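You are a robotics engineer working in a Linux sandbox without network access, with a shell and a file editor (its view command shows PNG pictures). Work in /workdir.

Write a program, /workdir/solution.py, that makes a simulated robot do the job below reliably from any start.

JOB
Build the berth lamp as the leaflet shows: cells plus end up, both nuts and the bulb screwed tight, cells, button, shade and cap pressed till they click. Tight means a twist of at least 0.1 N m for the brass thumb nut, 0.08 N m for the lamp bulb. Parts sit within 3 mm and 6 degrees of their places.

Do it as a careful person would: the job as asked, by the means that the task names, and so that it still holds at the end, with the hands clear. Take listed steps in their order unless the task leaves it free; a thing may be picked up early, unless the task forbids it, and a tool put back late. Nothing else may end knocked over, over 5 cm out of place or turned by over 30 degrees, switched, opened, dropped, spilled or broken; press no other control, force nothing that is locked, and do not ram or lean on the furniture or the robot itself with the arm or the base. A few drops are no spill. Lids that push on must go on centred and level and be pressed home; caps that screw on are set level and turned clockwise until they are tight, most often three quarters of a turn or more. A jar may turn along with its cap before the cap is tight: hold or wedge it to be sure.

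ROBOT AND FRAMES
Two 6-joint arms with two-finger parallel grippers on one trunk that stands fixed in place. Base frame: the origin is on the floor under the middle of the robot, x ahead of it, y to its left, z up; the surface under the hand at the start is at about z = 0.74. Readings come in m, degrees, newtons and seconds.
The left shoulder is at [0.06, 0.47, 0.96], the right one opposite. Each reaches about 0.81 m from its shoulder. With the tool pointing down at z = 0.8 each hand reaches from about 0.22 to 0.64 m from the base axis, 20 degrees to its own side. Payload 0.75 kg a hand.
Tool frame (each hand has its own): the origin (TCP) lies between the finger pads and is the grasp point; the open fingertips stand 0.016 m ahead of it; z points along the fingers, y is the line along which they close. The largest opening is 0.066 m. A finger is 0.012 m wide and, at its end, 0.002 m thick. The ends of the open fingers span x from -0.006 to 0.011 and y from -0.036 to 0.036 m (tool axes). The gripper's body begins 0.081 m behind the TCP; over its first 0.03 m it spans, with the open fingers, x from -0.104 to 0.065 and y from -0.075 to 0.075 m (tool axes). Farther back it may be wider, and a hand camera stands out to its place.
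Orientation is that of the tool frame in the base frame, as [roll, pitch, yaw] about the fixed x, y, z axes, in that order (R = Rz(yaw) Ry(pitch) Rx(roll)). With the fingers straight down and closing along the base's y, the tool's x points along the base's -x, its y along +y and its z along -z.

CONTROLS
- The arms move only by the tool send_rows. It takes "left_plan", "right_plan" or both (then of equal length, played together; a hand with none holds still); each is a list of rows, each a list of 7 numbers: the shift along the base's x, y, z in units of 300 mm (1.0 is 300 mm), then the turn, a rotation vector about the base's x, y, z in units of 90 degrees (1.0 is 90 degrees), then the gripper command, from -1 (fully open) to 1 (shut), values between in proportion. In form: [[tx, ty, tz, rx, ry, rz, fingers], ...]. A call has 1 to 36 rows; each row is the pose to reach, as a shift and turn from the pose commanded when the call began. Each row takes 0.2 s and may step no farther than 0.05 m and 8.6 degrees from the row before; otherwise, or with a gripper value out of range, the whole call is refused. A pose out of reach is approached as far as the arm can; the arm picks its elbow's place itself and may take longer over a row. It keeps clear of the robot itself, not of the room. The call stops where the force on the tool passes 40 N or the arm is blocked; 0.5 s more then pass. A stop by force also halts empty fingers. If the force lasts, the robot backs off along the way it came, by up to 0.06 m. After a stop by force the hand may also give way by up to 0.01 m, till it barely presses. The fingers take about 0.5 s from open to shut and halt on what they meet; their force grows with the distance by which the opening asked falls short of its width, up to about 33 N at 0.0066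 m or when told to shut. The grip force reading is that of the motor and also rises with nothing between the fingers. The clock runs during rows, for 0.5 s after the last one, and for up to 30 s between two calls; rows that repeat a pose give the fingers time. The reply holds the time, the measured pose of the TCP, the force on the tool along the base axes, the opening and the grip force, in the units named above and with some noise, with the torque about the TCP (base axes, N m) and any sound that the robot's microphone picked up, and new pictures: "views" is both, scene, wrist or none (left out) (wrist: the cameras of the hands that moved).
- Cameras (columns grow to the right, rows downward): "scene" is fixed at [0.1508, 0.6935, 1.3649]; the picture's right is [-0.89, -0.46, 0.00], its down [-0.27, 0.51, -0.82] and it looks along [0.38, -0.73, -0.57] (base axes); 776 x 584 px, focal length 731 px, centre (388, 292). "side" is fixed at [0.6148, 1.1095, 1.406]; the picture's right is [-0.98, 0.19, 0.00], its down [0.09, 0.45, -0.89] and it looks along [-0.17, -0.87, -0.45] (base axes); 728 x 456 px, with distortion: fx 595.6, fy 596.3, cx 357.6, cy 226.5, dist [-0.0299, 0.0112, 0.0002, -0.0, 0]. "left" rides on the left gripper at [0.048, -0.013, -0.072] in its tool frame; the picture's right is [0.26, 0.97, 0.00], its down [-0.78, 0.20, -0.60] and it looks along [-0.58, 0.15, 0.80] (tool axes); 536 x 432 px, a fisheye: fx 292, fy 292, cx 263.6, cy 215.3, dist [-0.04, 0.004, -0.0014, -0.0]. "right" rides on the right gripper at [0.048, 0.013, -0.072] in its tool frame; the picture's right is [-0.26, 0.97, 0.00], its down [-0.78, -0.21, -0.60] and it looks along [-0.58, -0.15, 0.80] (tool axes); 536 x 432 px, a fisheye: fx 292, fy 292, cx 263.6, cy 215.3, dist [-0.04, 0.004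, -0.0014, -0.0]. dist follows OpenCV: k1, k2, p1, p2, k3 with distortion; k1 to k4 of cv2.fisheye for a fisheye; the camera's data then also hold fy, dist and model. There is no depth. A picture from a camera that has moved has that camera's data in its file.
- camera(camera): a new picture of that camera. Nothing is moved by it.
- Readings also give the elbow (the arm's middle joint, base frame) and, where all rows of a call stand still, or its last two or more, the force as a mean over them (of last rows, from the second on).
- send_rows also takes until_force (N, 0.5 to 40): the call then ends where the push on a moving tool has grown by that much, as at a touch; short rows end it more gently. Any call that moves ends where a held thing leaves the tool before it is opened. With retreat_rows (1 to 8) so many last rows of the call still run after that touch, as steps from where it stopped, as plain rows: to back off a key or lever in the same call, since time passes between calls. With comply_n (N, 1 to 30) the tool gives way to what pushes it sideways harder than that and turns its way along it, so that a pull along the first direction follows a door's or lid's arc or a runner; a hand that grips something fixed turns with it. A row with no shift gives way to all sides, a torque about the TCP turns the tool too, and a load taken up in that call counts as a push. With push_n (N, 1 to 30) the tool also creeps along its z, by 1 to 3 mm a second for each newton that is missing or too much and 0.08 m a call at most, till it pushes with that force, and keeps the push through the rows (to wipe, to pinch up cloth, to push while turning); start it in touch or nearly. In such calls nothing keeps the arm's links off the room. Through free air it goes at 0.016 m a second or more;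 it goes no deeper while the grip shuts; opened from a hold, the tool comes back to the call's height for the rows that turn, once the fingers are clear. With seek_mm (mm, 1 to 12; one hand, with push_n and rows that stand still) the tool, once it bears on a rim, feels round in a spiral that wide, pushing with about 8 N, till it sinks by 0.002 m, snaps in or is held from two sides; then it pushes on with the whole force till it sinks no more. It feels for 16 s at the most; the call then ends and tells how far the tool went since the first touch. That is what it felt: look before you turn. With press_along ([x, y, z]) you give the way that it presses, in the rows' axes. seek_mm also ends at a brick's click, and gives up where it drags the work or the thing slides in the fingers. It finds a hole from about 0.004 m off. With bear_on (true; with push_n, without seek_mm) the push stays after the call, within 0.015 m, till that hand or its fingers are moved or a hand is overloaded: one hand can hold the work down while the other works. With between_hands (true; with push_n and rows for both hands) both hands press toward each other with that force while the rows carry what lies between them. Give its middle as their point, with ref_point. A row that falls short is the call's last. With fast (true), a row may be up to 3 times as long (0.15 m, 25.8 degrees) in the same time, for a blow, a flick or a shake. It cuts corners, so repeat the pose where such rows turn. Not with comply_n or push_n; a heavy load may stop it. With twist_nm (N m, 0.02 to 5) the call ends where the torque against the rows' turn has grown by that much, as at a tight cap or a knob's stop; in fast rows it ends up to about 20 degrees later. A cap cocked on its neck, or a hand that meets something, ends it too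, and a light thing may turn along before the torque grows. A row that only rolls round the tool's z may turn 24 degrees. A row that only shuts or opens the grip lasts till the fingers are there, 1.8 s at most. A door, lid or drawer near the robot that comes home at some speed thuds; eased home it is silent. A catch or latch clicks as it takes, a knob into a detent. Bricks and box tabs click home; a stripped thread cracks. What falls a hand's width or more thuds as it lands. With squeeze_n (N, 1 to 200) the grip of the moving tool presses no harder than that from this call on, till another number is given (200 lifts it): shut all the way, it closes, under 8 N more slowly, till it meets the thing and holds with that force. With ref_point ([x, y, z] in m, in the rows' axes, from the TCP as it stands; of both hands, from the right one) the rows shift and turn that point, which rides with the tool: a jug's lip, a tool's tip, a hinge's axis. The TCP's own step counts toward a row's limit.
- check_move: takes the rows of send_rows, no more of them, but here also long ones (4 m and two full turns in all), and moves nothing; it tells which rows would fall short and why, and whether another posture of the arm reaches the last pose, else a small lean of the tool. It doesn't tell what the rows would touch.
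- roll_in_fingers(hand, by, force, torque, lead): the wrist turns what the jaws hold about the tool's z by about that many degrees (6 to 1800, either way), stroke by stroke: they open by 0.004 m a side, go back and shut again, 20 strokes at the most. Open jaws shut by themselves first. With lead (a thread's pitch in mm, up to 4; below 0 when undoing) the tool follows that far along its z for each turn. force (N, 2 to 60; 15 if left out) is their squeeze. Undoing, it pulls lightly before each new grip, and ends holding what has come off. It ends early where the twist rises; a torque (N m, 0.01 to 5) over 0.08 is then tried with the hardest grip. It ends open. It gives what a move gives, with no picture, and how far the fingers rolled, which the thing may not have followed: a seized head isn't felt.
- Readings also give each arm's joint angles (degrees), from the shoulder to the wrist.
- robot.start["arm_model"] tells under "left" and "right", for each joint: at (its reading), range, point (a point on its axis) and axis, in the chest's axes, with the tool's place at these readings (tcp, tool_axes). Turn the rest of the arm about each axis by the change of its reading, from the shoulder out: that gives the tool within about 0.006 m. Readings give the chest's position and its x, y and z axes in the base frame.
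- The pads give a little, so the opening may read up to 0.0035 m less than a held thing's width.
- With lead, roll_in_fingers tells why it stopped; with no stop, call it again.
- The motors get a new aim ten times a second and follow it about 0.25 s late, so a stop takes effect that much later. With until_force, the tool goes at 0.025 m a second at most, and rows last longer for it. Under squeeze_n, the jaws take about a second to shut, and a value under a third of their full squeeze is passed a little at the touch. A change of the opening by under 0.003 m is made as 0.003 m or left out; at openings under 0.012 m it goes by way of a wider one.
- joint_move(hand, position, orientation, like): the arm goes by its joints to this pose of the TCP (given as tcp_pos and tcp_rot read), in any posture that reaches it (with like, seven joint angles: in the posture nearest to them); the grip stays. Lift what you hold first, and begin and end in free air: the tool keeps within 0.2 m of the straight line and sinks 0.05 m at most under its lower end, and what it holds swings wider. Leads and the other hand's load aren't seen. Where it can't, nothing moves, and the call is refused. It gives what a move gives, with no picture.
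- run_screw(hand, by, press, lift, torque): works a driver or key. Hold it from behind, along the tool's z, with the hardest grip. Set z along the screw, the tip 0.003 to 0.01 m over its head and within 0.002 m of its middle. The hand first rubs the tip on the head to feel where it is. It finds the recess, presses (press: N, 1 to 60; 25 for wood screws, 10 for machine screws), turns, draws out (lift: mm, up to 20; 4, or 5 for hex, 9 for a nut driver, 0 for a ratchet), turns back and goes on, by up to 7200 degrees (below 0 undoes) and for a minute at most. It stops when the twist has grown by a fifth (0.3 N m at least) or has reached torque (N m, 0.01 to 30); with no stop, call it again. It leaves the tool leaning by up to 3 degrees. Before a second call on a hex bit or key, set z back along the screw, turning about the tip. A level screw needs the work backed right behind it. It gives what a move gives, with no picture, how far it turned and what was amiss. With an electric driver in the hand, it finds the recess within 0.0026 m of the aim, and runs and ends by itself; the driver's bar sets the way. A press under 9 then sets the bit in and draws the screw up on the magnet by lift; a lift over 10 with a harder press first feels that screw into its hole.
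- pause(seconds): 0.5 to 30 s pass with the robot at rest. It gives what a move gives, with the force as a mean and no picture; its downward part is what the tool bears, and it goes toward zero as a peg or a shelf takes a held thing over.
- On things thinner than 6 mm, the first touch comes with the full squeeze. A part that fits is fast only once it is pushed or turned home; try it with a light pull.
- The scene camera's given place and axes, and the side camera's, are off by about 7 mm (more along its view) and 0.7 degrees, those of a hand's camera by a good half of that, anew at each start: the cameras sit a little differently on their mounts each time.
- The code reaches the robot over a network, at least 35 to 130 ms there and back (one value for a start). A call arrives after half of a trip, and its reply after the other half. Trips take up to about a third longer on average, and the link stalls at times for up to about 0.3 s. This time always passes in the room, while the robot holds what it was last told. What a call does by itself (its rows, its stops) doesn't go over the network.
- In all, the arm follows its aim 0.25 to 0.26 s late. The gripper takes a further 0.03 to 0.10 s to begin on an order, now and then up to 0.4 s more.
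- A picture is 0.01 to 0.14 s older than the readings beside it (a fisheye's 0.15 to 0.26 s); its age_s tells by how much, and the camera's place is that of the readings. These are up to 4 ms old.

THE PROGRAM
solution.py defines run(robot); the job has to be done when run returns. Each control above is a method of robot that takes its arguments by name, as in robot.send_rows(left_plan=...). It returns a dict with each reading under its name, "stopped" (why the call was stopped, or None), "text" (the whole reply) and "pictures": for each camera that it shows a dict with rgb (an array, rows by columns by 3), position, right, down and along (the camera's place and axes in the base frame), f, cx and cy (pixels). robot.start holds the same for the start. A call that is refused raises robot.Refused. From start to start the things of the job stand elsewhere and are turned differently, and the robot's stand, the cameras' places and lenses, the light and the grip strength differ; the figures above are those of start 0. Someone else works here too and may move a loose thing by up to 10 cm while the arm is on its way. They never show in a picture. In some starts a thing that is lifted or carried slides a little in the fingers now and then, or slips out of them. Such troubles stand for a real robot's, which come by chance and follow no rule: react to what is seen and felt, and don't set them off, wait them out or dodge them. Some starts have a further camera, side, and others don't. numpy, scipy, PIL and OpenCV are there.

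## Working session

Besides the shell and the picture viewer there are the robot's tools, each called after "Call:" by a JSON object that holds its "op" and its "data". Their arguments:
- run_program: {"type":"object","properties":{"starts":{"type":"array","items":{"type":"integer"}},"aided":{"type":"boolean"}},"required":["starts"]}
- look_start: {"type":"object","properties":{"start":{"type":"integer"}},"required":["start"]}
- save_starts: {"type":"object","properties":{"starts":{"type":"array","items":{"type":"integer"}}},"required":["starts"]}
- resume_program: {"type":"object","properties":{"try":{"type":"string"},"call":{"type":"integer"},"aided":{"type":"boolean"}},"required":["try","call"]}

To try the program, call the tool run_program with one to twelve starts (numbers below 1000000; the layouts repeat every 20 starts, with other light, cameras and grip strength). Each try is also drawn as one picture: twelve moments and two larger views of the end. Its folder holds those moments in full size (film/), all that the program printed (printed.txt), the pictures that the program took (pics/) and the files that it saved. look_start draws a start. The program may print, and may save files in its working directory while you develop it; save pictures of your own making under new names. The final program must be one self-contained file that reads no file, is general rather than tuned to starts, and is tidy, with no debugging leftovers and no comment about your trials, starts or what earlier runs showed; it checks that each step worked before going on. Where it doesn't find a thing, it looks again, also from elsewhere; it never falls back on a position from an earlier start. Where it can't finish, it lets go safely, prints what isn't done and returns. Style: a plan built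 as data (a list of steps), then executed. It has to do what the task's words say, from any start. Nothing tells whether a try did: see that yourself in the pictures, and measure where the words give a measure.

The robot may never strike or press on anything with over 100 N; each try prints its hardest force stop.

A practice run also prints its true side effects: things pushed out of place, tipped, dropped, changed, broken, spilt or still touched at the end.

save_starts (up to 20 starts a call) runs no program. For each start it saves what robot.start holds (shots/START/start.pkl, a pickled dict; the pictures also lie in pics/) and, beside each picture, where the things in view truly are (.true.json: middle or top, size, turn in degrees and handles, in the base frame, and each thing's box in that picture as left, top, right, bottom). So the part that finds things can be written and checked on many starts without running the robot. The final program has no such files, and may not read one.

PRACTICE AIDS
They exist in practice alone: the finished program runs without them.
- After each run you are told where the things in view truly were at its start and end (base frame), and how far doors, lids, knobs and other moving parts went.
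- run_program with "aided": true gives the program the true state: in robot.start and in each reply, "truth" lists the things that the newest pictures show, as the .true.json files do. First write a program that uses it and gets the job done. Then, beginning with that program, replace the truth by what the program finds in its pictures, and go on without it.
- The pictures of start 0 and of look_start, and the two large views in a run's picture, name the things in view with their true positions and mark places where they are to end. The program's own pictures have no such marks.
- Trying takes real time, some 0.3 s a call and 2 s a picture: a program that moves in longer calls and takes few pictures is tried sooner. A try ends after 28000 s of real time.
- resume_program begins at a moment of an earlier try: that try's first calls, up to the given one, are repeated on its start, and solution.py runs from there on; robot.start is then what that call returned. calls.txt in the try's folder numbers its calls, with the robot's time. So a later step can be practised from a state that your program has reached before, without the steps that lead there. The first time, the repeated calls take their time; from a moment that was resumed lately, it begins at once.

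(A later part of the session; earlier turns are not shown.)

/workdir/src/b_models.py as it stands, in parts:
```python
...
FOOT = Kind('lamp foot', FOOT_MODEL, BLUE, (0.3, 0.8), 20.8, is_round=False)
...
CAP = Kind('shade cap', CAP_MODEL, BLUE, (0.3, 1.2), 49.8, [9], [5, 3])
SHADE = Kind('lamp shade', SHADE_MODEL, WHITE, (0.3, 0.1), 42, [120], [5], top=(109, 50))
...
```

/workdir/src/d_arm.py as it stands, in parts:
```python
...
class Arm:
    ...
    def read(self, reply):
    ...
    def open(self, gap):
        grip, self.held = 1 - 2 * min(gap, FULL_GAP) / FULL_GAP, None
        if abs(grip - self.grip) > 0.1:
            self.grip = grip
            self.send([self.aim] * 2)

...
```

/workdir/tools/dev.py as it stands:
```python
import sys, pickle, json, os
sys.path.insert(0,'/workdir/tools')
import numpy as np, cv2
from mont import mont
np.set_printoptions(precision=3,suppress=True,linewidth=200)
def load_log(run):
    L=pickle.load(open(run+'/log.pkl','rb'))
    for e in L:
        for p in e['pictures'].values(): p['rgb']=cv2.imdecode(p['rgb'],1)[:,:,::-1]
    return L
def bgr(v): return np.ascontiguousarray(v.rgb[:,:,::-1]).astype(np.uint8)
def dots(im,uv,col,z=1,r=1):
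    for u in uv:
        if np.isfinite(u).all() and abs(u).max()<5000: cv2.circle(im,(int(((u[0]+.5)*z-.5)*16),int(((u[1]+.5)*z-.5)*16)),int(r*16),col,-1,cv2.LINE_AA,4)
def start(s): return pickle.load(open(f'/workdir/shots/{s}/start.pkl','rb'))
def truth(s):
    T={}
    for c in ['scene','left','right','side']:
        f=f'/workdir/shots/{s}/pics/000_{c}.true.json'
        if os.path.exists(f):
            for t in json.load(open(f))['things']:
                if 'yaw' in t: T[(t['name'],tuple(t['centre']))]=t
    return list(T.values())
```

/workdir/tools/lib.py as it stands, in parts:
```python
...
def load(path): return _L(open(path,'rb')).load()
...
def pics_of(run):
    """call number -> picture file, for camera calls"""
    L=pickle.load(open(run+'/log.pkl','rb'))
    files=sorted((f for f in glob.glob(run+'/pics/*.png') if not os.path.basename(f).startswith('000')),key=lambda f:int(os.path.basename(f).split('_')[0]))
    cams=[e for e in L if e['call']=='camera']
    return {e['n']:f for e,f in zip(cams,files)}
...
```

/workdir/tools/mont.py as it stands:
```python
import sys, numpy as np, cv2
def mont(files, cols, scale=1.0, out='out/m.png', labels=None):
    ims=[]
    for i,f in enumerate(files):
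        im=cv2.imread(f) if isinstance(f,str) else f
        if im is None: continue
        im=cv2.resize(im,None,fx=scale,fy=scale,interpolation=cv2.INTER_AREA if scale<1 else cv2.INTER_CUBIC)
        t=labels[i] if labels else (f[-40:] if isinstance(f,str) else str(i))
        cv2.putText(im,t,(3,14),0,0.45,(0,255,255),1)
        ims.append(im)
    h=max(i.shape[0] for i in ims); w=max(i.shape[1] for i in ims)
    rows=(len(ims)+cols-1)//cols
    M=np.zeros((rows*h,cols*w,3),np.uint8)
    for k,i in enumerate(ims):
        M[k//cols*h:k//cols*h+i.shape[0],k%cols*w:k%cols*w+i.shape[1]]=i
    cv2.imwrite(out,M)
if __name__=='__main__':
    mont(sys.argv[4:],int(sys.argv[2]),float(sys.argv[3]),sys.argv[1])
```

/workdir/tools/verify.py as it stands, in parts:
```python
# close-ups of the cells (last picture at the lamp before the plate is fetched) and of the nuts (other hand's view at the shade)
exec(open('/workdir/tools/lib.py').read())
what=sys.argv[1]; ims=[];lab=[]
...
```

```bash
cd /workdir; grep -n -i "cap" runs/036_start135/detail.txt | cut -c1-200 | head -40; cat src/b_models.py
```

```text
2:[15 21s] survey [536.19 168.33 752.  ] missing ['shade cap', 'lamp shade', 'lamp bulb', 'cell', 'button']
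4:[18 37s] survey [ 536.19 -191.67  752.  ] missing ['shade cap', 'cell']
6:[21 50s] survey [446.19  38.33 752.  ] missing ['shade cap']
842:[999 1663s] survey [536.19 168.33 751.92] missing ['shade cap']
844:[1003 1674s] survey [ 536.19 -191.67  751.92] missing ['shade cap']
848:[1009 1695s] inspect shade cap True [269.97 -46.19 750.37] tilt 0 moved [ 0.43 -0.08 -0.1 ]
849:[1009 1695s] plan shade cap [269.97 -46.19 750.37] tilt 0 right cost 385.9 lean 20
850:[1009 1695s] stage shade cap
851:[1009 1695s] plan shade cap [269.97 -46.19 750.37] tilt 0 right cost 78.7 lean 45
852:[1009 1695s] FAILED there is no room to take the shade cap
854:[1013 1725s] inspect shade cap True [270.37 -46.04 750.28] tilt 0 moved [ 0.4   0.14 -0.1 ]
855:[1013 1725s] plan shade cap [270.37 -46.04 750.28] tilt 0 right cost 358.7 lean 20
856:[1013 1725s] stage shade cap
857:[1013 1725s] plan shade cap [270.37 -46.04 750.28] tilt 0 right cost 67.6 lean 45
858:[1013 1725s] FAILED there is no room to take the shade cap
860:[1017 1758s] inspect shade cap True [270.44 -45.86 750.22] tilt 0 moved [ 0.08  0.18 -0.05]
861:[1017 1758s] plan shade cap [270.44 -45.86 750.22] tilt 0 right cost 355.2 lean 20
862:[1017 1758s] stage shade cap
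863:[1017 1758s] plan shade cap [270.44 -45.86 750.22] tilt 0 right cost 69.9 lean 45
864:[1017 1758s] FAILED there is no room to take the shade cap
866:[1021 1792s] inspect shade cap True [270.26 -45.84 750.41] tilt 0 moved [-0.18  0.02  0.18]
867:[1021 1792s] plan shade cap [270.26 -45.84 750.41] tilt 0 right cost 366.5 lean 20
868:[1021 1792s] stage shade cap
869:[1021 1792s] plan shade cap [270.26 -45.84 750.41] tilt 0 right cost 70.4 lean 45
870:[1021 1792s] FAILED there is no room to take the shade cap
872:[1025 1827s] inspect shade cap True [270.07 -45.86 750.41] tilt 0 moved [-0.19 -0.02  0.  ]
873:[1025 1827s] plan shade cap [270.07 -45.86 750.41] tilt 0 right cost 370.9 lean 20
874:[1025 1827s] stage shade cap
875:[1025 1827s] plan shade cap [270.07 -45.86 750.41] tilt 0 right cost 72.4 lean 45
876:[1025 1827s] FAILED there is no room to take the shade cap
878:[1029 1859s] inspect shade cap True [269.99 -45.26 750.42] tilt 0 moved [-0.08  0.6   0.01]
879:[1029 1859s] plan shade cap [269.99 -45.26 750.42] tilt 0 right cost 377.8 lean 20
880:[1029 1859s] stage shade cap
881:[1029 1859s] plan shade cap [269.99 -45.26 750.42] tilt 0 right cost 75.4 lean 45
882:[1029 1859s] FAILED there is no room to take the shade cap
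884:[1033 1893s] inspect shade cap True [270.26 -45.61 750.28] tilt 0 moved [ 0.28 -0.35 -0.14]
885:[1033 1893s] plan shade cap [270.26 -45.61 750.28] tilt 0 right cost 356.1 lean 20
886:[1033 1893s] stage shade cap
887:[1033 1893s] plan shade cap [270.26 -45.61 750.28] tilt 0 right cost 71.6 lean 45
888:[1033 1893s] FAILED there is no room to take the shade cap


# ---------------------------------------------------------------- models (mm)

TABLE_Z, BOARD_Z = 0.740, 0.752
TABLE = [block(640, 1100, -30, -12, MAT, (-180, 0)), *[block(110, 290, -30, -12, MAT, (195, y)) for y in (-405, 405)]]
RACK_HOLES = [(-80, 124), (-80, 160), (-80, 196)]
RING = (-80, -125)
BOARD_SIZE = np.array([0.25, 0.6])
BOARD_MODEL = [block(250, 600, -12, -0.4, WOOD), block(238.8, 589, -1, 0, GREY),
               block(26, 100, 0, 14, WOOD, RACK_HOLES[1], [rod(7.6, 3, 14, WOOD, hole) for hole in RACK_HOLES]),
               rod(15, 0, 13.5, WOOD, RING, [rod(7.5, 1, 13.5, WOOD, RING)])]

WELLS = [(26, 0), (0, 0), (-26, 0)]
POSTS = [(0, 40), (0, -40)]
PIN = (-77, 0)
TRAY_Z, HOLDER_Z = TABLE_Z + 18 * MM, TABLE_Z + 26.2 * MM
FOOT_MODEL = [Lathe([(59, 0), (61.8, 2.5), (61.8, 16.8), (60.8, 18)], BLUE),
              rod(60.8, 18, 23.2, BLUE, bores=[rod(56.7, 18.05, 23.2, BLUE)]), rod(56.71, 17, 18.06, BLUE),
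              block(36.5, 35, 0, 15.8, BLUE, (-73.25, 0)), rod(2.1, 15.8, 28, DARK, PIN),
              block(72, 20, 18, 26.2, DARK, bores=[rod(7.15, 18.2, 26.2, HOLE, well) for well in WELLS]),
              *[rod(4.66, 18, 58.8, BRASS, post) for post in POSTS],
              *[rod(2.5, 58.8, 72.8, BRASS, post) for post in POSTS]]

PLATE_MODEL = [prism([(a * x, b * y) for x, y in ((12, 48), (38, 12)) for a in (-1, 1) for b in (-1, 1)], 0, 2.8, GREEN,
                     [rod(3.1, 0, 2.8, HOLE, post) for post in POSTS]),
               rod(10.45, 2.8, 16.9, WHITE, bores=[rod(7.1, 4, 16.9, HOLE)])]
CELL_MODEL = [rod(6.95, 0, 0.3, STEEL), rod(6.95, 0.3, 37.6, GREEN), rod(6.95, 37.6, 48.1, LABEL),
              rod(6.95, 48.1, 48.4, STEEL), rod(2.7, 48.4, 50.2, STEEL)]
NUT_MODEL = [rod(7.2, 0, 3.6, BRASS, bores=[rod(2.7, 0, 3.6, HOLE)]),
             Lathe([(7.9, 3.6), (8.9, 4), (8.9, 21.7), (8.1, 24)], BRASS, bores=[rod(2.7, 3.6, 24, HOLE)])]
BULB_MODEL = [rod(6.75, 0, 15.4, STEEL),
              Lathe([(7.1, 15.4), (12.5, 21.5), (12.5, 45.1), (10.4, 49.9), (8.8, 52.6)], CREAM)]
BUTTON_MODEL = [Lathe([(9.9, 0), (9.9, 14.7), (9.2, 16)], DARK)]
SHADE_MODEL = [Lathe([(56, 0), (56, 81.5), (50.3, 95.6), (36.6, 105.7), (21, 110)], WHITE),
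               rod(21, 110, 126, WHITE, bores=[rod(17.8, 111, 126, HOLE)])]
CAP_MODEL = [Lathe([(24.9, 0), (24.9, 15.2), (15, 19), (1, 21)], BLUE)]


def finger(sign):
    """A finger with its inner edge at y = 0: the wedge, and the knuckle that hides things from the camera."""
    wedge = [(-1.3, 0.08, 16.3), (8.8, 0.08, 16.3), (-1.3, 1.43, 16.3), (8.8, 1.43, 16.3),
             (15.4, 3.44, -18.7), (15.4, 18.3, -18.7), (-26.2, 6.9, -54.7), (-26.2, 16, -54.7)]
    side = [(15, -17), (22, -21), (29, -27), (33, -37), (31, -47), (27, -81), (-24, -81), (-24, -55)]
    knuckle = [(x, y, z) for x, z in side for y in (0.096 * (16 - max(z, -55)), 27)]
    return [Hull([(x, sign * y, z) for x, y, z in corners], colour)
            for corners, colour in ((wedge, DARK), (knuckle, ANY))]


TIP = np.array([3.5, 0, 16.3]) * MM
FINGERS = {sign: finger(sign) for sign in (1, -1)}


def fingers(gap):
    return [solid.moved(sign * gap / 2 * EY) for sign in FINGERS for solid in FINGERS[sign]]


PALM = [block(50, 150, -110, -81, ANY), block(70, 76, -215, -110, ANY),
        Hull([(x, y, z) for x, z in ((25, -95), (40, -72), (58, -72), (65, -85), (50, -110)) for y in (-26, 26)], ANY),
        Hull([(x, y, z) for x, z in ((-25, -110), (-62, -79), (-104, -95), (-96, -125), (-55, -135))
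              for y in (-22, 22)], ANY)]

PLATFORM = [block(400, 1400, 0, 835, ANY)]
CLOTHS = [Hull([(x, y, z) for x, y0, z in ((5, 420, -12), (70, 385, -12), (230, 385, -12), (60, 440, 135),
                                           (200, 440, 135)) for y in (y0, 600)], ANY),
          block(160, 200, -12, 70, ANY, (100, -510))]
LEAFLET = [Hull([(x + t, y, z) for x, z in ((0, 0), (151.5, 262.4)) for y in (-210, 210) for t in (0, 3)], WHITE)]
LEAFLET_STAND = [Hull([(x, y, z) for x, z in ((0, 0), (151.5, 262.4), (200, 0)) for y in (-210, 210)], ANY)]


class Kind:
    """A sort of part: its model, the material that gives it away, and the least signs of it that are believed.

    The signs are the share of its edges that a picture shows, and the mean evidence of its colours there.
    A round part looks the same when turned about its axis; one that tumbles may lie on its side or its top.
    It is gripped across its width, at one of the heights and with the fingertips one of the depths beyond (mm).
    It is pressed with shut fingers on its very top, unless top gives another height and the opening there.
    """

    def __init__(self, name, solids, colour, signs, width=0, heights=(), depths=(), top=(),
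                 is_round=True, tumbles=False):
        self.name, self.solids, self.colour, (self.least_edges, self.least_colour) = name, solids, colour, signs
        self.width, self.heights, self.depths = width * MM, np.array(heights) * MM, np.array(depths) * MM
        self.is_round, self.tumbles = is_round, tumbles
        bulk = max(solids, key=lambda solid: solid.reach)
        self.skin, self.heart = skin(solids, bulk.reach / 4), bulk.centre
        self.height = self.skin[:, 2].max()
        self.rim = np.linalg.norm(self.skin[self.skin[:, 2] < 0.1 * MM, :2], axis=1).max()
        self.top = np.array(top) * MM if top else (self.height, 0)
        self.middle = EZ * (self.skin[:, 2].min() + self.height) / 2
        self.reach = np.linalg.norm(self.skin - self.middle, axis=1).max()

    def attitudes(self, count):
        """The ways in which it may rest, at count headings."""
        headings = about(2, np.arange(count) * 2 * np.pi / count)
        upright = [np.eye(3)] if self.is_round else list(headings)
        return upright + ([about(1, np.pi), *(headings @ about(1, np.pi / 2))] if self.tumbles else [])

    def resting(self, attitude, x, y, floor):
        """Its pose with its middle above x, y and its lowest point on a floor."""
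        offset = attitude @ self.middle
        return pose([x - offset[0], y - offset[1], floor - (self.skin @ attitude[2]).min()], attitude)


BOARD = Kind('parts board', BOARD_MODEL, GREY, (0.2, 0), is_round=False)
FOOT = Kind('lamp foot', FOOT_MODEL, BLUE, (0.3, 0.8), 20.8, is_round=False)
PLATE = Kind('contact plate', PLATE_MODEL, GREEN, (0.3, 0.7), 20.9, [11], [5, 3], is_round=False)
CAP = Kind('shade cap', CAP_MODEL, BLUE, (0.3, 1.2), 49.8, [9], [5, 3])
SHADE = Kind('lamp shade', SHADE_MODEL, WHITE, (0.3, 0.1), 42, [120], [5], top=(109, 50))
BULB = Kind('lamp bulb', BULB_MODEL, CREAM, (0.3, 0.5), 25, [36], [8, 5], tumbles=True)
CELL = Kind('cell', CELL_MODEL, GREEN, (0.25, 0.25), 13.9, [42, 34, 25], [7, 4.5, 3], tumbles=True)
BUTTON = Kind('button', BUTTON_MODEL, DARK, (0.5, 0.2), 19.4, [10], [5, 3], tumbles=True)
NUT = Kind('thumb nut', NUT_MODEL, BRASS, (0.28, 0.35), 17.6, [16, 12], [7, 4], tumbles=True)
STOCK = [FOOT, PLATE, CAP, SHADE, BULB, CELL, CELL, CELL, BUTTON, NUT, NUT]
```

```bash
cd /workdir; ls runs/036_start135 | head -50; ls runs/036_start135/pics | head -60; cat tools/lib.py; cat src/e_bench.py
```

```text
calls.txt
detail.txt
film
film.png
fits.pkl
log.pkl
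looks.pkl
moves.pkl
pics
printed.txt
solution.py
state_112.pkl
state_133.pkl
state_170.pkl
state_192.pkl
state_228.pkl
state_249.pkl
state_262.pkl
state_283.pkl
state_317.pkl
state_503.pkl
state_561.pkl
state_751.pkl
state_787.pkl
state_876.pkl
state_890.pkl
state_923.pkl
state_957.pkl
state_99.pkl
state_996.pkl
000_left.json
000_left.png
000_right.json
000_right.png
000_scene.json
000_scene.png
000_side.json
000_side.png
001_scene.json
001_scene.png
009_left.json
009_left.png
011_left.json
011_left.png
013_right.json
013_right.png
016_right.json
016_right.png
018_left.json
018_left.png
024_right.json
024_right.png
029_left.json
029_left.png
033_right.json
033_right.png
037_left.json
037_left.png
041_right.json
041_right.png
044_right.json
044_right.png
046_right.json
046_right.png
050_right.json
050_right.png
060_right.json
060_right.png
062_right.json
062_right.png
073_right.json
073_right.png
076_right.json
076_right.png
092_right.json
092_right.png
095_right.json
095_right.png
098_right.json
098_right.png
1000_right.json
1000_right.png
1009_right.json
1009_right.png
1013_right.json
1013_right.png
1019_right.json
1019_right.png
1023_right.json
1023_right.png
import sys, os, pickle, json, glob
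sys.path.insert(0,'/workdir/tools')
import numpy as np, cv2
from mont import mont
from dev import dots, bgr, start, truth
_F=['a_geom','b_models','palette','c_view','d_arm','e_bench']+[os.path.basename(f)[:-3] for f in sorted(glob.glob('/workdir/src/[f-y]_*.py'))]
exec(''.join(open('/workdir/src/%s.py'%f).read() for f in _F))
np.set_printoptions(precision=2,suppress=True,linewidth=200)
U=np.repeat([MM,DEG],3)
class _L(pickle.Unpickler):
    def persistent_load(s, name): return None if name == 'REC' else globals()[name]
def load(path): return _L(open(path,'rb')).load()
def picture(f):
    p=json.load(open(f[:-4]+'.json')); p['rgb']=cv2.imread(f)[:,:,::-1]; return p
def pics_of(run):
    """call number -> picture file, for camera calls"""
    L=pickle.load(open(run+'/log.pkl','rb'))
    files=sorted((f for f in glob.glob(run+'/pics/*.png') if not os.path.basename(f).startswith('000')),key=lambda f:int(os.path.basename(f).split('_')[0]))
    cams=[e for e in L if e['call']=='camera']
    return {e['n']:f for e,f in zip(cams,files)}
def overlay(view,bodies,others=(),z=1.5,gain=1.25):
    im=cv2.resize(np.clip(view.rgb[:,:,::-1]*gain,0,255).astype(np.uint8),None,fx=z,fy=z,interpolation=cv2.INTER_CUBIC)
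    o=Outline(view,bodies,others,5.0)
    if len(o.owner):
        px=view.project(o.points()); off,tr=o.search(px,2,LENIENCE); good=(tr>.25)&(abs(off)<1)
        dots(im,px[good],(0,255,0),z,0.9); dots(im,px[~good],(0,0,255),z,0.9)
    return im
class Replay:
    def __init__(s,run):
        s.L={e['n']:e for e in pickle.load(open(run+'/log.pkl','rb'))}; s.P=pics_of(run); s.n=0
        s.start=start(int(run.split('start')[-1])%20) if os.path.exists('/workdir/shots/%s/start.pkl'%run.split('start')[-1]) else None
    def camera(s,camera): return {'pictures':{camera:picture(s.P[s.n])}}

def turn_onto(a, b):
    """The least turn that takes direction a to direction b."""
    a, b = unit(a), unit(b)
    axis = np.cross(a, b)
    if norm(axis) < 1e-9 and a @ b < 0:
        axis = 1e-9 * unit(np.cross(a, EX if abs(a[0]) < 0.9 else EY))
    return turn(axis / max(norm(axis), 1e-15) * np.arctan2(norm(axis), a @ b))


def wrap(angle):
    return (angle + np.pi) % (2 * np.pi) - np.pi

_load0=_L.load
def _load(s):
    o=_load0(s)
    if hasattr(o,'arms'): o.arms[0].partner,o.arms[1].partner=o.arms[::-1]
    return o
_L.load=_load
Bench.other=lambda s,a:a.partner
Bench.brought=frozenset()


# ---------------------------------------------------------------- what is where

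LENIENCE = 0.45
SIGHT = 0.43


def sliding(shift, angle):
    """The covariance of a thing that can only slide and turn on a level top."""
    return spread([shift, shift, 0.05], [0.03, 0.03, angle])


class Part(Body):
    def __init__(self, kind, at):
        super().__init__(kind.solids, at)
        self.kind, self.seen_from, self.merit = kind, np.inf, 0.0

    def move_to(self, T):
        """Takes a new pose; of those that look the same, the nearest."""
        spins = 360 if self.kind.is_round else 2 if self.kind is PLATE else 1
        self.pose = max(T @ pose(rotation=about(2, np.arange(spins) * 2 * np.pi / spins)),
                        key=lambda twin: np.sum(twin[:3, :3] * self.pose[:3, :3]))

    def fall(self):
        """It has left the fingers: unless it has a place on the lamp, it lies somewhere below."""
        if not self.carrier:
            self.pose = shifted(self.pose, (BOARD_Z - apply(self.pose, self.kind.skin)[:, 2].min()) * EZ)
        self.seen_from = np.inf

    @property
    def middle(self):
        return apply(self.pose, self.kind.middle)

    @property
    def heart(self):
        return apply(self.pose, self.kind.heart)

    def reversed(self):
        """A twin that is turned end for end, with its bulk in the same place."""
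        twin = Part(self.kind, self.pose @ pose(2 * self.kind.heart, about(0, np.pi)))
        twin.seen_from, twin.merit = self.seen_from, self.merit
        return twin

    @property
    def tilt(self):
        return angle_between(self.pose[:3, 2], EZ)


class Evidence:
    """How much better each pixel of a view suits each material than what the known bodies would show there."""

    PITCH = 4

    def __init__(self, view, bodies):
        self.view, self.bodies = view, bodies
        columns, rows = -(-view.size // self.PITCH)
        pixels = np.mgrid[:rows, :columns][::-1].reshape(2, -1).T * self.PITCH + (self.PITCH - 1) / 2
        expected = np.where(view.shows(pixels), view.cast(bodies, pixels)[1], ANY)
        self.usual = np.zeros(view.codes.shape, np.float32)
        for colour in np.unique(expected):
            near = cv2.dilate(self.spread_out(expected == colour), np.ones((5, 5)))
            np.maximum(self.usual, near * ODDS[colour][view.codes], out=self.usual)
        self.unknown = self.spread_out(expected == ANY)

    def spread_out(self, flags):
        """A picture of full size from a flag for each sampled pixel."""
        width, height = self.view.size
        flags = np.uint8(flags).reshape(-(-height // self.PITCH), -1)
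        return flags.repeat(self.PITCH, 0).repeat(self.PITCH, 1)[:height, :width]

    def weigh(self, pixels, colours):
        x, y = (np.clip(np.rint(pixels[..., k]), 0, self.view.size[k] - 1).astype(int) for k in (0, 1))
        odds = (ODDS[colours, self.view.codes[y, x]] + 0.25) / (self.usual[y, x] + 0.12)
        return np.where(self.unknown[y, x], 0, np.log(odds))

    def blobs(self, kind):
        """The middles of unexplained patches that have the kind's colour and about its size, the likeliest first."""
        odd = np.uint8(ODDS[kind.colour][self.view.codes] > np.maximum(self.usual + 0.2, 0.4))
        odd = cv2.morphologyEx(cv2.morphologyEx(odd, cv2.MORPH_CLOSE, np.ones((3, 3))), cv2.MORPH_OPEN, np.ones((2, 2)))
        _, _, stats, middles = cv2.connectedComponentsWithStats(odd)
        places = self.view.on_level(middles[1:], TABLE_Z + kind.middle[2] / 2 + 6 * MM)
        radius = self.view.focal[0] * kind.reach / np.linalg.norm(places - self.view.eye, axis=1)
        size = stats[1:, cv2.CC_STAT_AREA] / radius ** 2
        order = np.argsort(np.abs(np.log(size / 1.5)))
        return [middles[1 + k] for k in order if 0.12 < size[k] < 9 and stats[1 + k, cv2.CC_STAT_AREA] > 12]

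    def patch(self, part):
        """Evenly spread pixels that the part would cover, its materials there, their pitch and the share in view."""
        radius = 1.2 * self.view.focal[0] * part.kind.reach / norm(part.middle - self.view.eye)
        pixels = self.view.project(part.middle) + np.mgrid[-16:17, -16:17].reshape(2, -1).T * radius / 16
        depth, colours = cast([part], self.view.eye, self.view.rays(pixels))[:2]
        covered = np.isfinite(depth)
        seen = covered & self.view.shows(pixels)
        seen[seen] = depth[seen] < self.view.cast(self.bodies, pixels[seen])[0] + 2 * MM
        return pixels[seen], colours[seen], radius / 16, seen.sum() / max(covered.sum(), 1)

    def support(self, part):
        """The evidence for the part: its sum, its mean (0 if its own colour is lacking), and the share in view."""
        pixels, colours, pitch, share = self.patch(part)
        total, own = self.weigh(pixels, colours).sum(), pixels[colours == part.kind.colour]
        lacking = self.view.suits(own, part.kind.colour).sum() < 0.3 * len(own)
        return total * pitch ** 2, 0 if lacking else total / max(len(pixels), 1), share

    def slide(self, part):
        """Shifts the part along the table to where the evidence for it is greatest, and gives that evidence."""
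        pixels, colours, pitch, _ = self.patch(part)
        shifts = np.mgrid[-7:8, -7:8].reshape(2, -1).T * pitch
        totals = self.weigh(pixels + shifts[:, None], colours).sum(1) - 0.01 * np.linalg.norm(shifts, axis=1)
        place = self.view.on_level(self.view.project(part.middle) + shifts[totals.argmax()], part.middle[2])
        part.pose = shifted(part.pose, place - part.middle)
        return totals.max() * pitch ** 2


class Bench:
    """The arms, and all that is known of the things on the table."""

    def __init__(self, robot):
        self.robot = robot
        self.arms = left, right = [Arm(robot, side) for side in ('left', 'right')]
        left.partner, right.partner = right, left
        self.table, self.platform = Body(TABLE, pose([0.55, 0, BOARD_Z])), Body(PLATFORM, pose())
        self.board, self.clutter, self.parts, self.foot_doubt = None, [], [], sliding(3, 3)
        self.brought = set()

    def all_of(self, kind):
        return [part for part in self.parts if part.kind is kind]

    @property
    def foot(self):
        return next(iter(self.all_of(FOOT)), None)

    def lamp(self):
        return [part for part in self.parts if part.moves_with(self.foot)]

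    def ground(self):
        return [self.table, self.platform] + ([self.board] if self.board else [])

    def hand(self, arm):
        return Body(PALM + fingers(arm.gap), arm.tool)

    def others(self, arm, *apart):
        """What an arm's camera may see, apart from these bodies and what the arm holds."""
        bodies = [*self.ground(), *self.parts, self.hand(arm.partner)]
        return [body for body in bodies if body not in apart and body is not arm.held]

    def floor(self, points, kind=None):
        """The height of the table or the board under points; for a kind that may have fallen into it, of the foot."""
        on_board = (np.abs(apply(inverse(self.board.pose), points)[..., :2]) < BOARD_SIZE / 2).all(-1)
        floor = np.where(on_board, BOARD_Z, TABLE_Z)
        if kind in self.brought and kind.tumbles:
            off = np.abs(apply(inverse(self.foot.pose), points)[..., :2]) / MM
            floor = np.select([(off < (36, 10)).all(-1), np.linalg.norm(off, axis=-1) < 60], [HOLDER_Z, TRAY_Z], floor)
        return floor

    def near_edge(self, part):
        return np.ptp(self.floor(apply(part.pose, part.kind.skin * 1.2), part.kind)) > 0

    def settled(self, part):
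        """The part sunk as low as tipping it a little lets it, as when it leans on the board's edge."""
        angles = np.arange(-24, 25, 3) * DEG
        tips = (about(0, angles)[:, None] @ about(1, angles)).reshape(-1, 3, 3) @ part.pose[:3, :3]
        points = (part.kind.skin - part.kind.middle) @ np.swapaxes(tips, 1, 2)
        heights = (self.floor(part.middle + points, part.kind) - points[..., 2]).max(1)
        middle = np.r_[part.middle[:2], heights.min()]
        return Part(part.kind, pose(middle, tips[heights.argmin()]) @ pose(-part.kind.middle))

    def picture(self, arm):
        view = View(self.robot.camera(camera=arm.side)['pictures'][arm.side], arm.grey)
        from_camera = inverse(arm.calibration.mount())
        view.pose = arm.calibration.expect(arm.q)
        view.arm, view.riders = arm, [Body(fingers(arm.gap), from_camera)]
        if arm.held:
            view.riders.append(Body(arm.held.solids, from_camera @ arm.in_hand))
        view.rebalance(self.others(arm))
        arm.grey = view.grey
        return view

    def find_mount(self, arm):
        """Finds where the hand's camera truly sits, by the fingers at two openings in its pictures."""
        mount, covariance = arm.calibration.mount(), spread(4, 0.35)
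        for gap in (0.02, FULL_GAP):
            arm.open(gap)
            view = self.picture(arm)
            view.pose, view.riders = mount, []
            fit = Fit([view], [Body(fingers(arm.gap), pose())], {view: covariance}).roughly(2000).finely()
            mount, covariance = view.pose, fit.covariance(view) + spread(0.3, 0.02)
        arm.calibration = Calibration(arm.chain, mount, covariance)

    def fit_scene(self, view, board_doubt, foot_doubt, view_doubt):
        """Fits the board, the lamp and the view, and gives the shares that it shows of their edges and of all."""
        free = {view: view_doubt, self.board: board_doubt, **({self.foot: foot_doubt} if self.foot else {})}
        bodies = [self.board, *self.lamp()]
        fit = Fit([view], bodies, free, self.others(view.arm, *bodies))
        for shift, draws in ((15 * MM, 3000), (3 * MM, 700)):
            if max(np.trace(doubt[:3, :3]) for doubt in free.values()) > shift ** 2:
                fit.roughly(draws)
        fit.finely(lenience=LENIENCE)
        return fit, [(fit.hits[some].sum() + 10) / (fit.edges[some].sum() + 10) for some in np.s_[:1, 1:, :]]

    def register(self, view):
        """Corrects the view's pose, its arm and the lamp by the picture.

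        Where that fits badly, it searches wider: the lamp or the board may be pushed, or the arm wrongly learnt.
        """
        arm, usual = view.arm, view.arm.calibration.doubt()
        doubts = [sliding(0.01, 0.001), self.foot_doubt + sliding(0.2, 0.2), usual]
        fit, shares = self.fit_scene(view, *doubts)
        for k, doubt, enough, gain in ((1, sliding(3, 4), 0.62, 10), (1, sliding(10, 12), 0.45, 10),
                                       (0, sliding(4, 1.5), 0.4, 60), (2, arm.calibration.doubt(True), 0.55, 120)):
            if shares[k] < enough:
                poses, widened = [mover.pose for mover in fit.movers], [*doubts[:k], doubt, *doubts[k + 1:]]
                fit.undo()
                wider, better = self.fit_scene(view, *widened)
                if better[k] > shares[k] + 0.1 and wider.hits.sum() > fit.hits.sum() + gain:
                    fit, shares, doubts = wider, better, widened
                else:
                    fit.move_to(poses)
        view.shows_lamp = shares[1] > 0.45
        if fit.hits.sum() < 25 or fit.share < 0.2:
            fit.undo()
            return fit
        arm.calibration.learn(view.pose, fit.covariance(view), anew=doubts[2] is not usual)
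        if self.foot:
            self.foot_doubt = fit.covariance(self.foot)
        if arm.held:
            arm.held.pose = arm.tool @ arm.in_hand
        return fit

    def touched(self, shift=0.7):
        """The lamp may have slid by about this much (mm)."""
        self.foot_doubt = self.foot_doubt + sliding(shift, shift)

    def look(self, arm):
        view = self.picture(arm)
        self.register(view)
        return view

    def appraise(self, part, evidence, *apart, lenience=0.0):
        """Fits a resting part to a view, and gives how well it explains that: 0 if it is not to be believed.

        A part that leans is less sure of its height and its tilt.
        """
        view, kind = evidence.view, part.kind
        rise, lean = (3, 6) if abs(np.sin(2 * part.tilt)) > 0.07 else (0.05, 0.03) if kind is FOOT else (0.5, 1)
        shift = max(2, kind.reach / MM / 10)
        fit = Fit([view], [part], {part: spread([shift, shift, rise], [lean, lean, 6])},
                  self.others(view.arm, part, *apart), spacing=3.0)
        edges = (fit.roughly(300) if shift > 4 else fit).finely((5, 3, 2, 2), lenience).share
        total, mean, share = evidence.support(part)
        part.seen_from, part.merit = norm(part.middle - view.eye), mean * edges
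        return total * edges * (edges > kind.least_edges and mean > kind.least_colour and share > 0.5)

    def confirm(self, part, view):
        """Fits a resting part anew, if the view shows it about where it was."""
        evidence = Evidence(view, self.others(view.arm, part))
        for lenience in (0, LENIENCE):
            twin = Part(part.kind, part.pose)
            if self.appraise(twin, evidence, part, lenience=lenience):
                part.move_to(twin.pose)
                return True
        return False

    def fit_load(self, view, in_hand, shift, swing, tip=1):
        """Fits the held part, which may have slid (mm), swung and tipped (degrees) from a pose in the fingers."""
        tool, riders, view.riders = view.arm.tool, view.riders, view.riders[:1]
        part = Part(view.arm.held.kind, tool @ in_hand)
        doubt = hinged(spread([shift, 0.4, shift], [tip, swing, 1], tool[:3, :3]), part.place - apply(tool, TIP))
        fit = Fit([view], [part], {part: doubt}, self.others(view.arm), spacing=3.0, creases=part.kind.colour != DARK)
        (fit.roughly() if shift > 2 else fit).finely((5, 3, 2, 2), LENIENCE)
        view.riders = riders
        return fit, inverse(tool) @ part.pose

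    def fit_slid_load(self, view):
        """Fits the held part from many poses, as though it had slid along the vertical and swung between the pads."""
        in_hand, up = view.arm.in_hand, view.arm.tool[2, :3]
        starts = [pose(TIP, about(1, swing * DEG)) @ shifted(in_hand, rise * MM * up - TIP)
                  for rise in range(-12, 7, 3) for swing in range(-18, 19, 6)]
        fits = [self.fit_load(view, in_hand, 5, 20), *(self.fit_load(view, start, 1, 3, 4) for start in starts)]
        merit = lambda found: found[0].hits.sum() * found[0].share - norm(difference(found[1], in_hand)[:3]) / MM / 2
        return max(fits, key=merit)

    def guesses(self, kind, view, pixel, headings):
        """The ways in which a part of this kind may rest with its bulk behind a pixel."""
        for attitude, floor in itertools.product(kind.attitudes(headings), (TABLE_Z, BOARD_Z, TRAY_Z)):
            part = Part(kind, kind.resting(attitude, 0, 0, floor))
            part.pose = shifted(part.pose, view.on_level(pixel, part.heart[2]) - part.heart)
            in_rack = (np.abs(apply(inverse(self.board.pose), part.middle)[:2] / MM - RACK_HOLES[1]) < (13, 50)).all()
            if floor in self.floor(part.middle + kind.reach / 3 * np.array([EX, EY, -EX, -EY]), kind) and not in_rack:
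                yield part

    def racked(self, view, pixel):
        """The ways in which a cell may stand in the rack behind a pixel."""
        for hole, k in itertools.product(RACK_HOLES, range(9)):
            at = pose(np.array([*hole, 10]) * MM, turn(heading(k * np.pi / 4) * (k > 0) * 14 * DEG))
            cell = Part(CELL, self.board.pose @ at @ pose(-7 * MM * EZ))
            if norm(view.on_level(pixel, cell.middle[2]) - cell.middle) < 0.025:
                yield cell

    def candidates(self, kind, evidence, pixel):
        """The parts of this kind around a pixel that the colours speak for."""
        view, start = evidence.view, pixel
        for headings in (6, 18):
            parts = sorted(self.guesses(kind, view, start, headings), key=lambda part: -evidence.slide(part))
            start = view.project(parts[0].heart) if parts else start
        parts = [part for rank, part in enumerate(parts) if rank < 6 or kind.tumbles and np.sin(part.tilt) < 0.1]
        for part in [part for part in parts[:3] if self.near_edge(part)]:
            for _ in range(2):
                part = self.settled(part)
                evidence.slide(part)
            parts.append(part)
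        racked = self.racked(view, pixel) if kind is CELL else []
        return parts + sorted(racked, key=lambda part: -evidence.support(part)[0])[:3]

    def identify(self, kind, evidence, pixel, *known):
        """The part of this kind that best explains the surroundings of a pixel, if any does."""
        parts = self.candidates(kind, evidence, pixel) + [Part(kind, part.pose) for part in known]
        scores = {part: self.appraise(part, evidence, *known) for part in parts}
        best = max(scores, key=scores.get, default=None)
        if not best or not scores[best]:
            return None
        if kind is BUTTON:
            return best.reversed() if self.is_reversed(best, evidence.view, *known) else best
        if kind.tumbles and np.sin(best.tilt) > 0.7:
            twin = best.reversed()
            return twin if self.appraise(twin, evidence, *known) > scores[best] else best
        if kind is PLATE and best.pose[0, 0] < 0:
            best.pose = best.pose @ pose(rotation=about(2, np.pi))
        return best

    def is_reversed(self, button, view, known=None):
        """Whether a fitted button points the wrong way, by the dark hole in its underside or else by what was known."""
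        facing = unit(view.eye - button.middle) @ button.pose[:3, 2]
        ring = about(2, np.arange(16) * np.pi / 8) @ EX * MM
        points = np.multiply.outer([1, 2, 5, 6.5], ring) + (facing > 0) * BUTTON.height * EZ
        x, y = np.moveaxis(view.project(apply(button.pose, points)).astype(np.float32), -1, 0)
        middle, around = cv2.remap(view.image, x, y, cv2.INTER_LINEAR).mean(2).reshape(2, -1)
        lightness = middle.mean() / np.percentile(around, 20)
        if known and (abs(facing) < 0.35 or 0.6 < lightness < 0.85):
            return button.pose[:3, 2] @ known.pose[:3, 2] < 0
        return (facing > 0) == (lightness < 0.7)

    def loose(self):
        return [part for part in self.parts if not part.carrier and all(part is not arm.held for arm in self.arms)]

    def missing(self):
        return [kind for k, kind in enumerate(STOCK) if STOCK[:k].count(kind) >= len(self.all_of(kind))]

    def check_known(self, view):
        """Identifies anew the loose parts that a view shows changed, or from nearer by; forgets those that are gone."""
        for part in self.loose():
            distance = norm(part.middle - view.eye)
            if part.kind is FOOT or distance > SIGHT or not view.shows(view.project(part.middle)):
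                continue
            evidence = Evidence(view, self.others(view.arm, part))
            _, mean, share = evidence.support(part)
            if share > 0.7 and (mean < part.kind.least_colour + 0.3 or distance < 0.7 * part.seen_from):
                found = self.identify(part.kind, evidence, view.project(part.heart), part)
                if found:
                    part.move_to(found.pose)
                    part.seen_from = distance
                elif mean < 0.6 * part.kind.least_colour and share > 0.85:
                    self.parts.remove(part)

    def find_missing(self, view):
        evidence = None
        for kind in self.missing():
            evidence = evidence or Evidence(view, self.others(view.arm))
            holes = view.project(apply(self.board.pose, np.c_[RACK_HOLES, [28] * 3] * MM))
            pixels = evidence.blobs(kind)[:5] + list(holes[view.shows(holes) & (kind is CELL)])
            found = [self.identify(kind, evidence, pixel) for pixel in pixels]
            found = [part for part in found if part and part.middle[0] > 0.2 and part.seen_from < SIGHT]
            if found:
                self.parts.append(max(found, key=lambda part: part.merit))
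                evidence = None

    def find_board(self, view):
        """Finds the board as the oblong that holds the most grey and has the most of the table's green around it."""
        pitch = 5 * MM
        places = np.moveaxis(np.mgrid[0.2:1:pitch, -0.7:0.7:pitch, BOARD_Z:1], 0, -1)[:, :, 0]
        pixels = view.project(places)
        view.rebalance([self.table])
        greyness = view.shows(pixels) * (view.suits(pixels, GREY) - view.suits(pixels, MAT))
        inside, around = (cv2.boxFilter(greyness, -1, np.int32(size[::-1] / pitch), normalize=False)
                          for size in (BOARD_SIZE, BOARD_SIZE + 0.04))
        board = Part(BOARD, pose(places.reshape(-1, 3)[(2 * inside - around).argmax()]))
        self.table.pose = board.pose
        view.rebalance([self.table, board])
        fit = Fit([view], [board], {view: spread(7, 0.7), board: sliding(12, 2)}, [self.table]).roughly(2000).finely()
        self.table.pose = board.pose
        if fit.share > 0.2:
            self.board = board
            self.clutter = [Body(CLOTHS, board.pose), *(Body(LEAFLET_STAND, T) for T in self.leaflet_poses(view))]

    def leaflet_poses(self, view):
        """Where the leaflet stands behind the board; if the view does not tell, wherever it may stand."""
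        leaflet = Body(LEAFLET, self.board.pose @ pose([0.165, 0, TABLE_Z - BOARD_Z]))
        fit = Fit([view], [leaflet], {leaflet: spread([12, 55, 0.5], [0.1, 0.1, 3])}, self.ground())
        if fit.roughly(2000).roughly().finely().share > 0.25:
            return [leaflet.pose]
        return [shifted(fit.first[0], y * EY) for y in (-0.1, 0.1)]
```

```bash
cd /workdir; export OPENBLAS_NUM_THREADS=1; cat > /tmp/a.py <<'E'
exec(open('/workdir/tools/lib.py').read())
for n in (99,112,133,170,317,787,923,996):
    b=load(f'runs/036_start135/state_{n}.pkl')
    print(n,[(p.kind.name,np.round(p.place*1000).tolist()) for p in b.parts if p.kind in (CAP,FOOT,SHADE)])
P=pics_of('runs/036_start135')
ims=[]
for n in (18,24,32,34,37,56,58,72,75,77,99,115):
    im=cv2.imread(P[n]); cv2.putText(im,str(n),(5,25),0,0.8,(0,255,255),2); ims.append(im)
cv2.imwrite('out/x.png',cv2.resize(np.vstack([np.hstack(ims[i:i+4]) for i in (0,4,8)]),None,fx=.85,fy=.85))
E
python /tmp/a.py
```

```text
99 [('lamp foot', [332.0, 20.0, 740.0]), ('lamp shade', [674.0, -177.0, 752.0]), ('shade cap', [458.0, -94.0, 740.0])]
112 [('lamp foot', [332.0, 20.0, 740.0]), ('lamp shade', [674.0, -177.0, 752.0]), ('shade cap', [458.0, -94.0, 740.0])]
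133 [('lamp foot', [332.0, 20.0, 740.0]), ('lamp shade', [674.0, -177.0, 752.0]), ('shade cap', [458.0, -94.0, 740.0])]
170 [('lamp foot', [332.0, 20.0, 740.0]), ('lamp shade', [673.0, -176.0, 752.0]), ('shade cap', [458.0, -94.0, 740.0])]
317 [('lamp foot', [332.0, 20.0, 740.0]), ('lamp shade', [673.0, -176.0, 752.0]), ('shade cap', [458.0, -94.0, 740.0])]
787 [('lamp foot', [330.0, 21.0, 740.0]), ('lamp shade', [673.0, -176.0, 752.0])]
923 [('lamp foot', [331.0, 16.0, 740.0]), ('lamp shade', [673.0, -176.0, 752.0])]
996 [('lamp foot', [331.0, 16.0, 740.0]), ('lamp shade', [331.0, 16.0, 758.0])]
```

View /workdir/out/x.png

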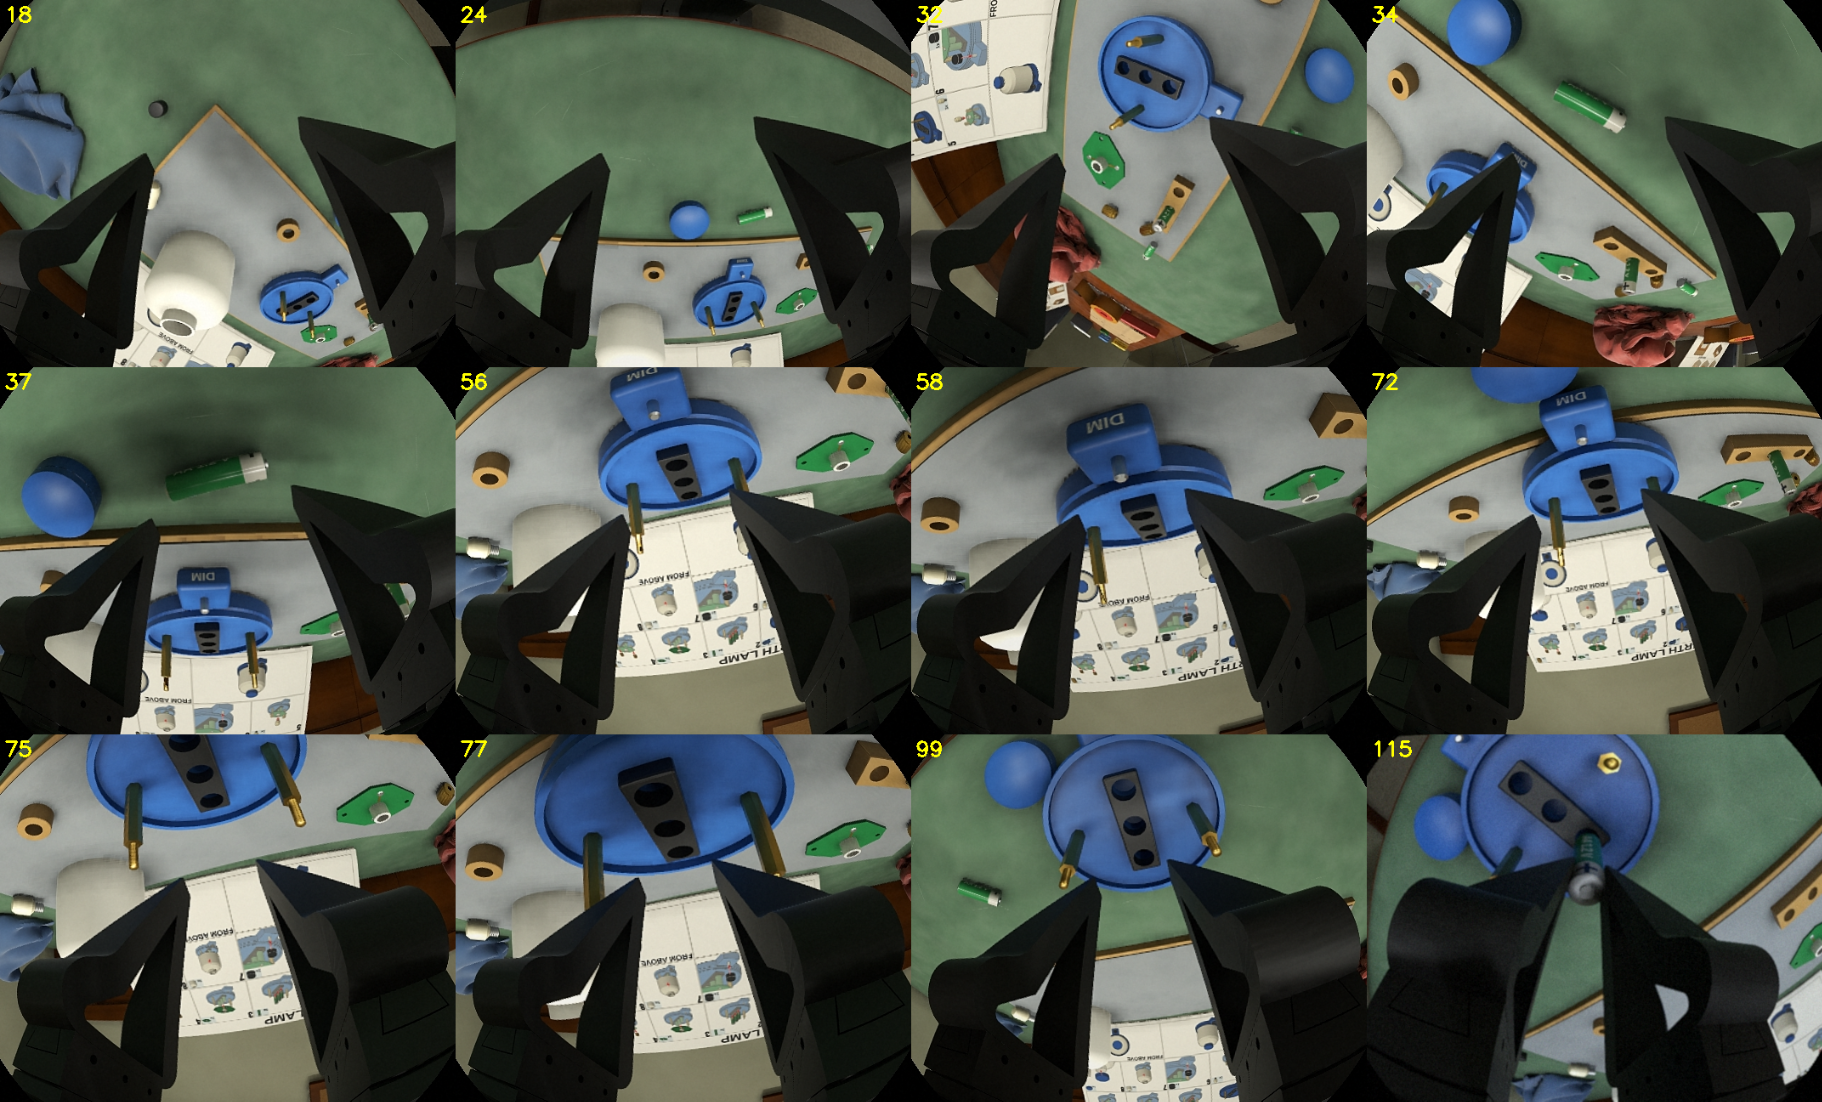

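```bash
cd /workdir; export OPENBLAS_NUM_THREADS=1; cat tools/dev.py | head -40; ls shots | tr '\n' ' '; python - <<'E'
exec(open('/workdir/tools/lib.py').read())
print(truth(0))
E
```

```text
import sys, pickle, json, os
sys.path.insert(0,'/workdir/tools')
import numpy as np, cv2
from mont import mont
np.set_printoptions(precision=3,suppress=True,linewidth=200)
def load_log(run):
    L=pickle.load(open(run+'/log.pkl','rb'))
    for e in L:
        for p in e['pictures'].values(): p['rgb']=cv2.imdecode(p['rgb'],1)[:,:,::-1]
    return L
def bgr(v): return np.ascontiguousarray(v.rgb[:,:,::-1]).astype(np.uint8)
def dots(im,uv,col,z=1,r=1):
    for u in uv:
        if np.isfinite(u).all() and abs(u).max()<5000: cv2.circle(im,(int(((u[0]+.5)*z-.5)*16),int(((u[1]+.5)*z-.5)*16)),int(r*16),col,-1,cv2.LINE_AA,4)
def start(s): return pickle.load(open(f'/workdir/shots/{s}/start.pkl','rb'))
def truth(s):
    T={}
    for c in ['scene','left','right','side']:
        f=f'/workdir/shots/{s}/pics/000_{c}.true.json'
        if os.path.exists(f):
            for t in json.load(open(f))['things']:
                if 'yaw' in t: T[(t['name'],tuple(t['centre']))]=t
    return list(T.values())
0 1 10 11 12 13 14 15 16 17 18 19 2 20 21 22 23 24 25 26 27 28 29 3 30 31 32 33 34 35 36 37 38 39 4 5 6 7 8 9 [{'name': 'contact plate', 'centre': [0.593, 0.14, 0.76], 'size': [0.096, 0.076, 0.017], 'yaw': -78.0, 'tilt': 0, 'foot_top_z': [0.752, 0.769], 'box': [250, 286, 292, 316]}, {'name': 'green cell', 'centre': [0.498, 0.324, 0.747], 'size': [0.014, 0.014, 0.05], 'yaw': -95.0, 'tilt': 90, 'foot_top_z': [0.74, 0.754], 'box': [330, 345, 341, 370]}, {'name': 'green cell', 'centre': [0.473, 0.14, 0.78], 'size': [0.014, 0.014, 0.05], 'yaw': -90.0, 'tilt': 0, 'foot_top_z': [0.755, 0.805], 'box': [328,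 270, 336, 290]}, {'name': 'green cell', 'centre': [0.375, 0.057, 0.747], 'size': [0.014, 0.014, 0.05], 'yaw': 47.0, 'tilt': 90, 'foot_top_z': [0.74, 0.754], 'box': [363, 261, 381, 277]}, {'name': 'brass thumb nut', 'centre': [0.436, 0.301, 0.749], 'size': [0.018, 0.018, 0.024], 'yaw': 21.0, 'tilt': 90, 'foot_top_z': [0.74, 0.758], 'box': [360, 337, 377, 350]}, {'name': 'brass thumb nut', 'centre': [0.56, 0.246, 0.761], 'size': [0.018, 0.018, 0.024], 'yaw': -124.0, 'tilt': 90, 'foot_top_z': [0.752, 0.77], 'box': [286, 321, 300, 335]}, {'name': 'lamp bulb', 'centre': [0.416, -0.329, 0.752], 'size': [0.025, 0.025, 0.055], 'yaw': 140.0, 'tilt': 90, 'foot_top_z': [0.74, 0.765], 'box': [315, 188, 335, 199]}, {'name': 'dimmer button', 'centre': [0.415, -0.153, 0.748], 'size': [0.02, 0.02, 0.016], 'yaw': 69.0, 'tilt': 0, 'foot_top_z': [0.74, 0.756], 'box': [333, 221, 341, 231]}, {'name': 'lamp shade', 'centre': [0.598, -0.17, 0.815], 'size': [0.112, 0.112, 0.126], 'yaw': -90.0, 'tilt': 0, 'foot_top_z': [0.752, 0.878], 'box': [232, 176, 283, 239]}, {'name': 'shade cap', 'centre': [0.44, -0.256, 0.762], 'size': [0.05, 0.05, 0.021], 'yaw': 103.0, 'tilt': 0, 'foot_top_z': [0.752, 0.773], 'box': [310, 197, 330, 212]}, {'name': 'lamp foot', 'centre': [0.533, -0.02, 0.789], 'size': [0.124, 0.154, 0.073], 'yaw': -90.0, 'tilt': 0, 'foot_top_z': [0.752, 0.825], 'box': [257, 219, 329, 271]}, {'name': 'lamp parts board', 'centre': [0.553, -0.02, 0.753], 'size': [0.6, 0.25, 0.026], 'yaw': -90.0, 'tilt': 0, 'foot_top_z': [0.74, 0.766], 'box': [226, 197, 370, 350]}]
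```

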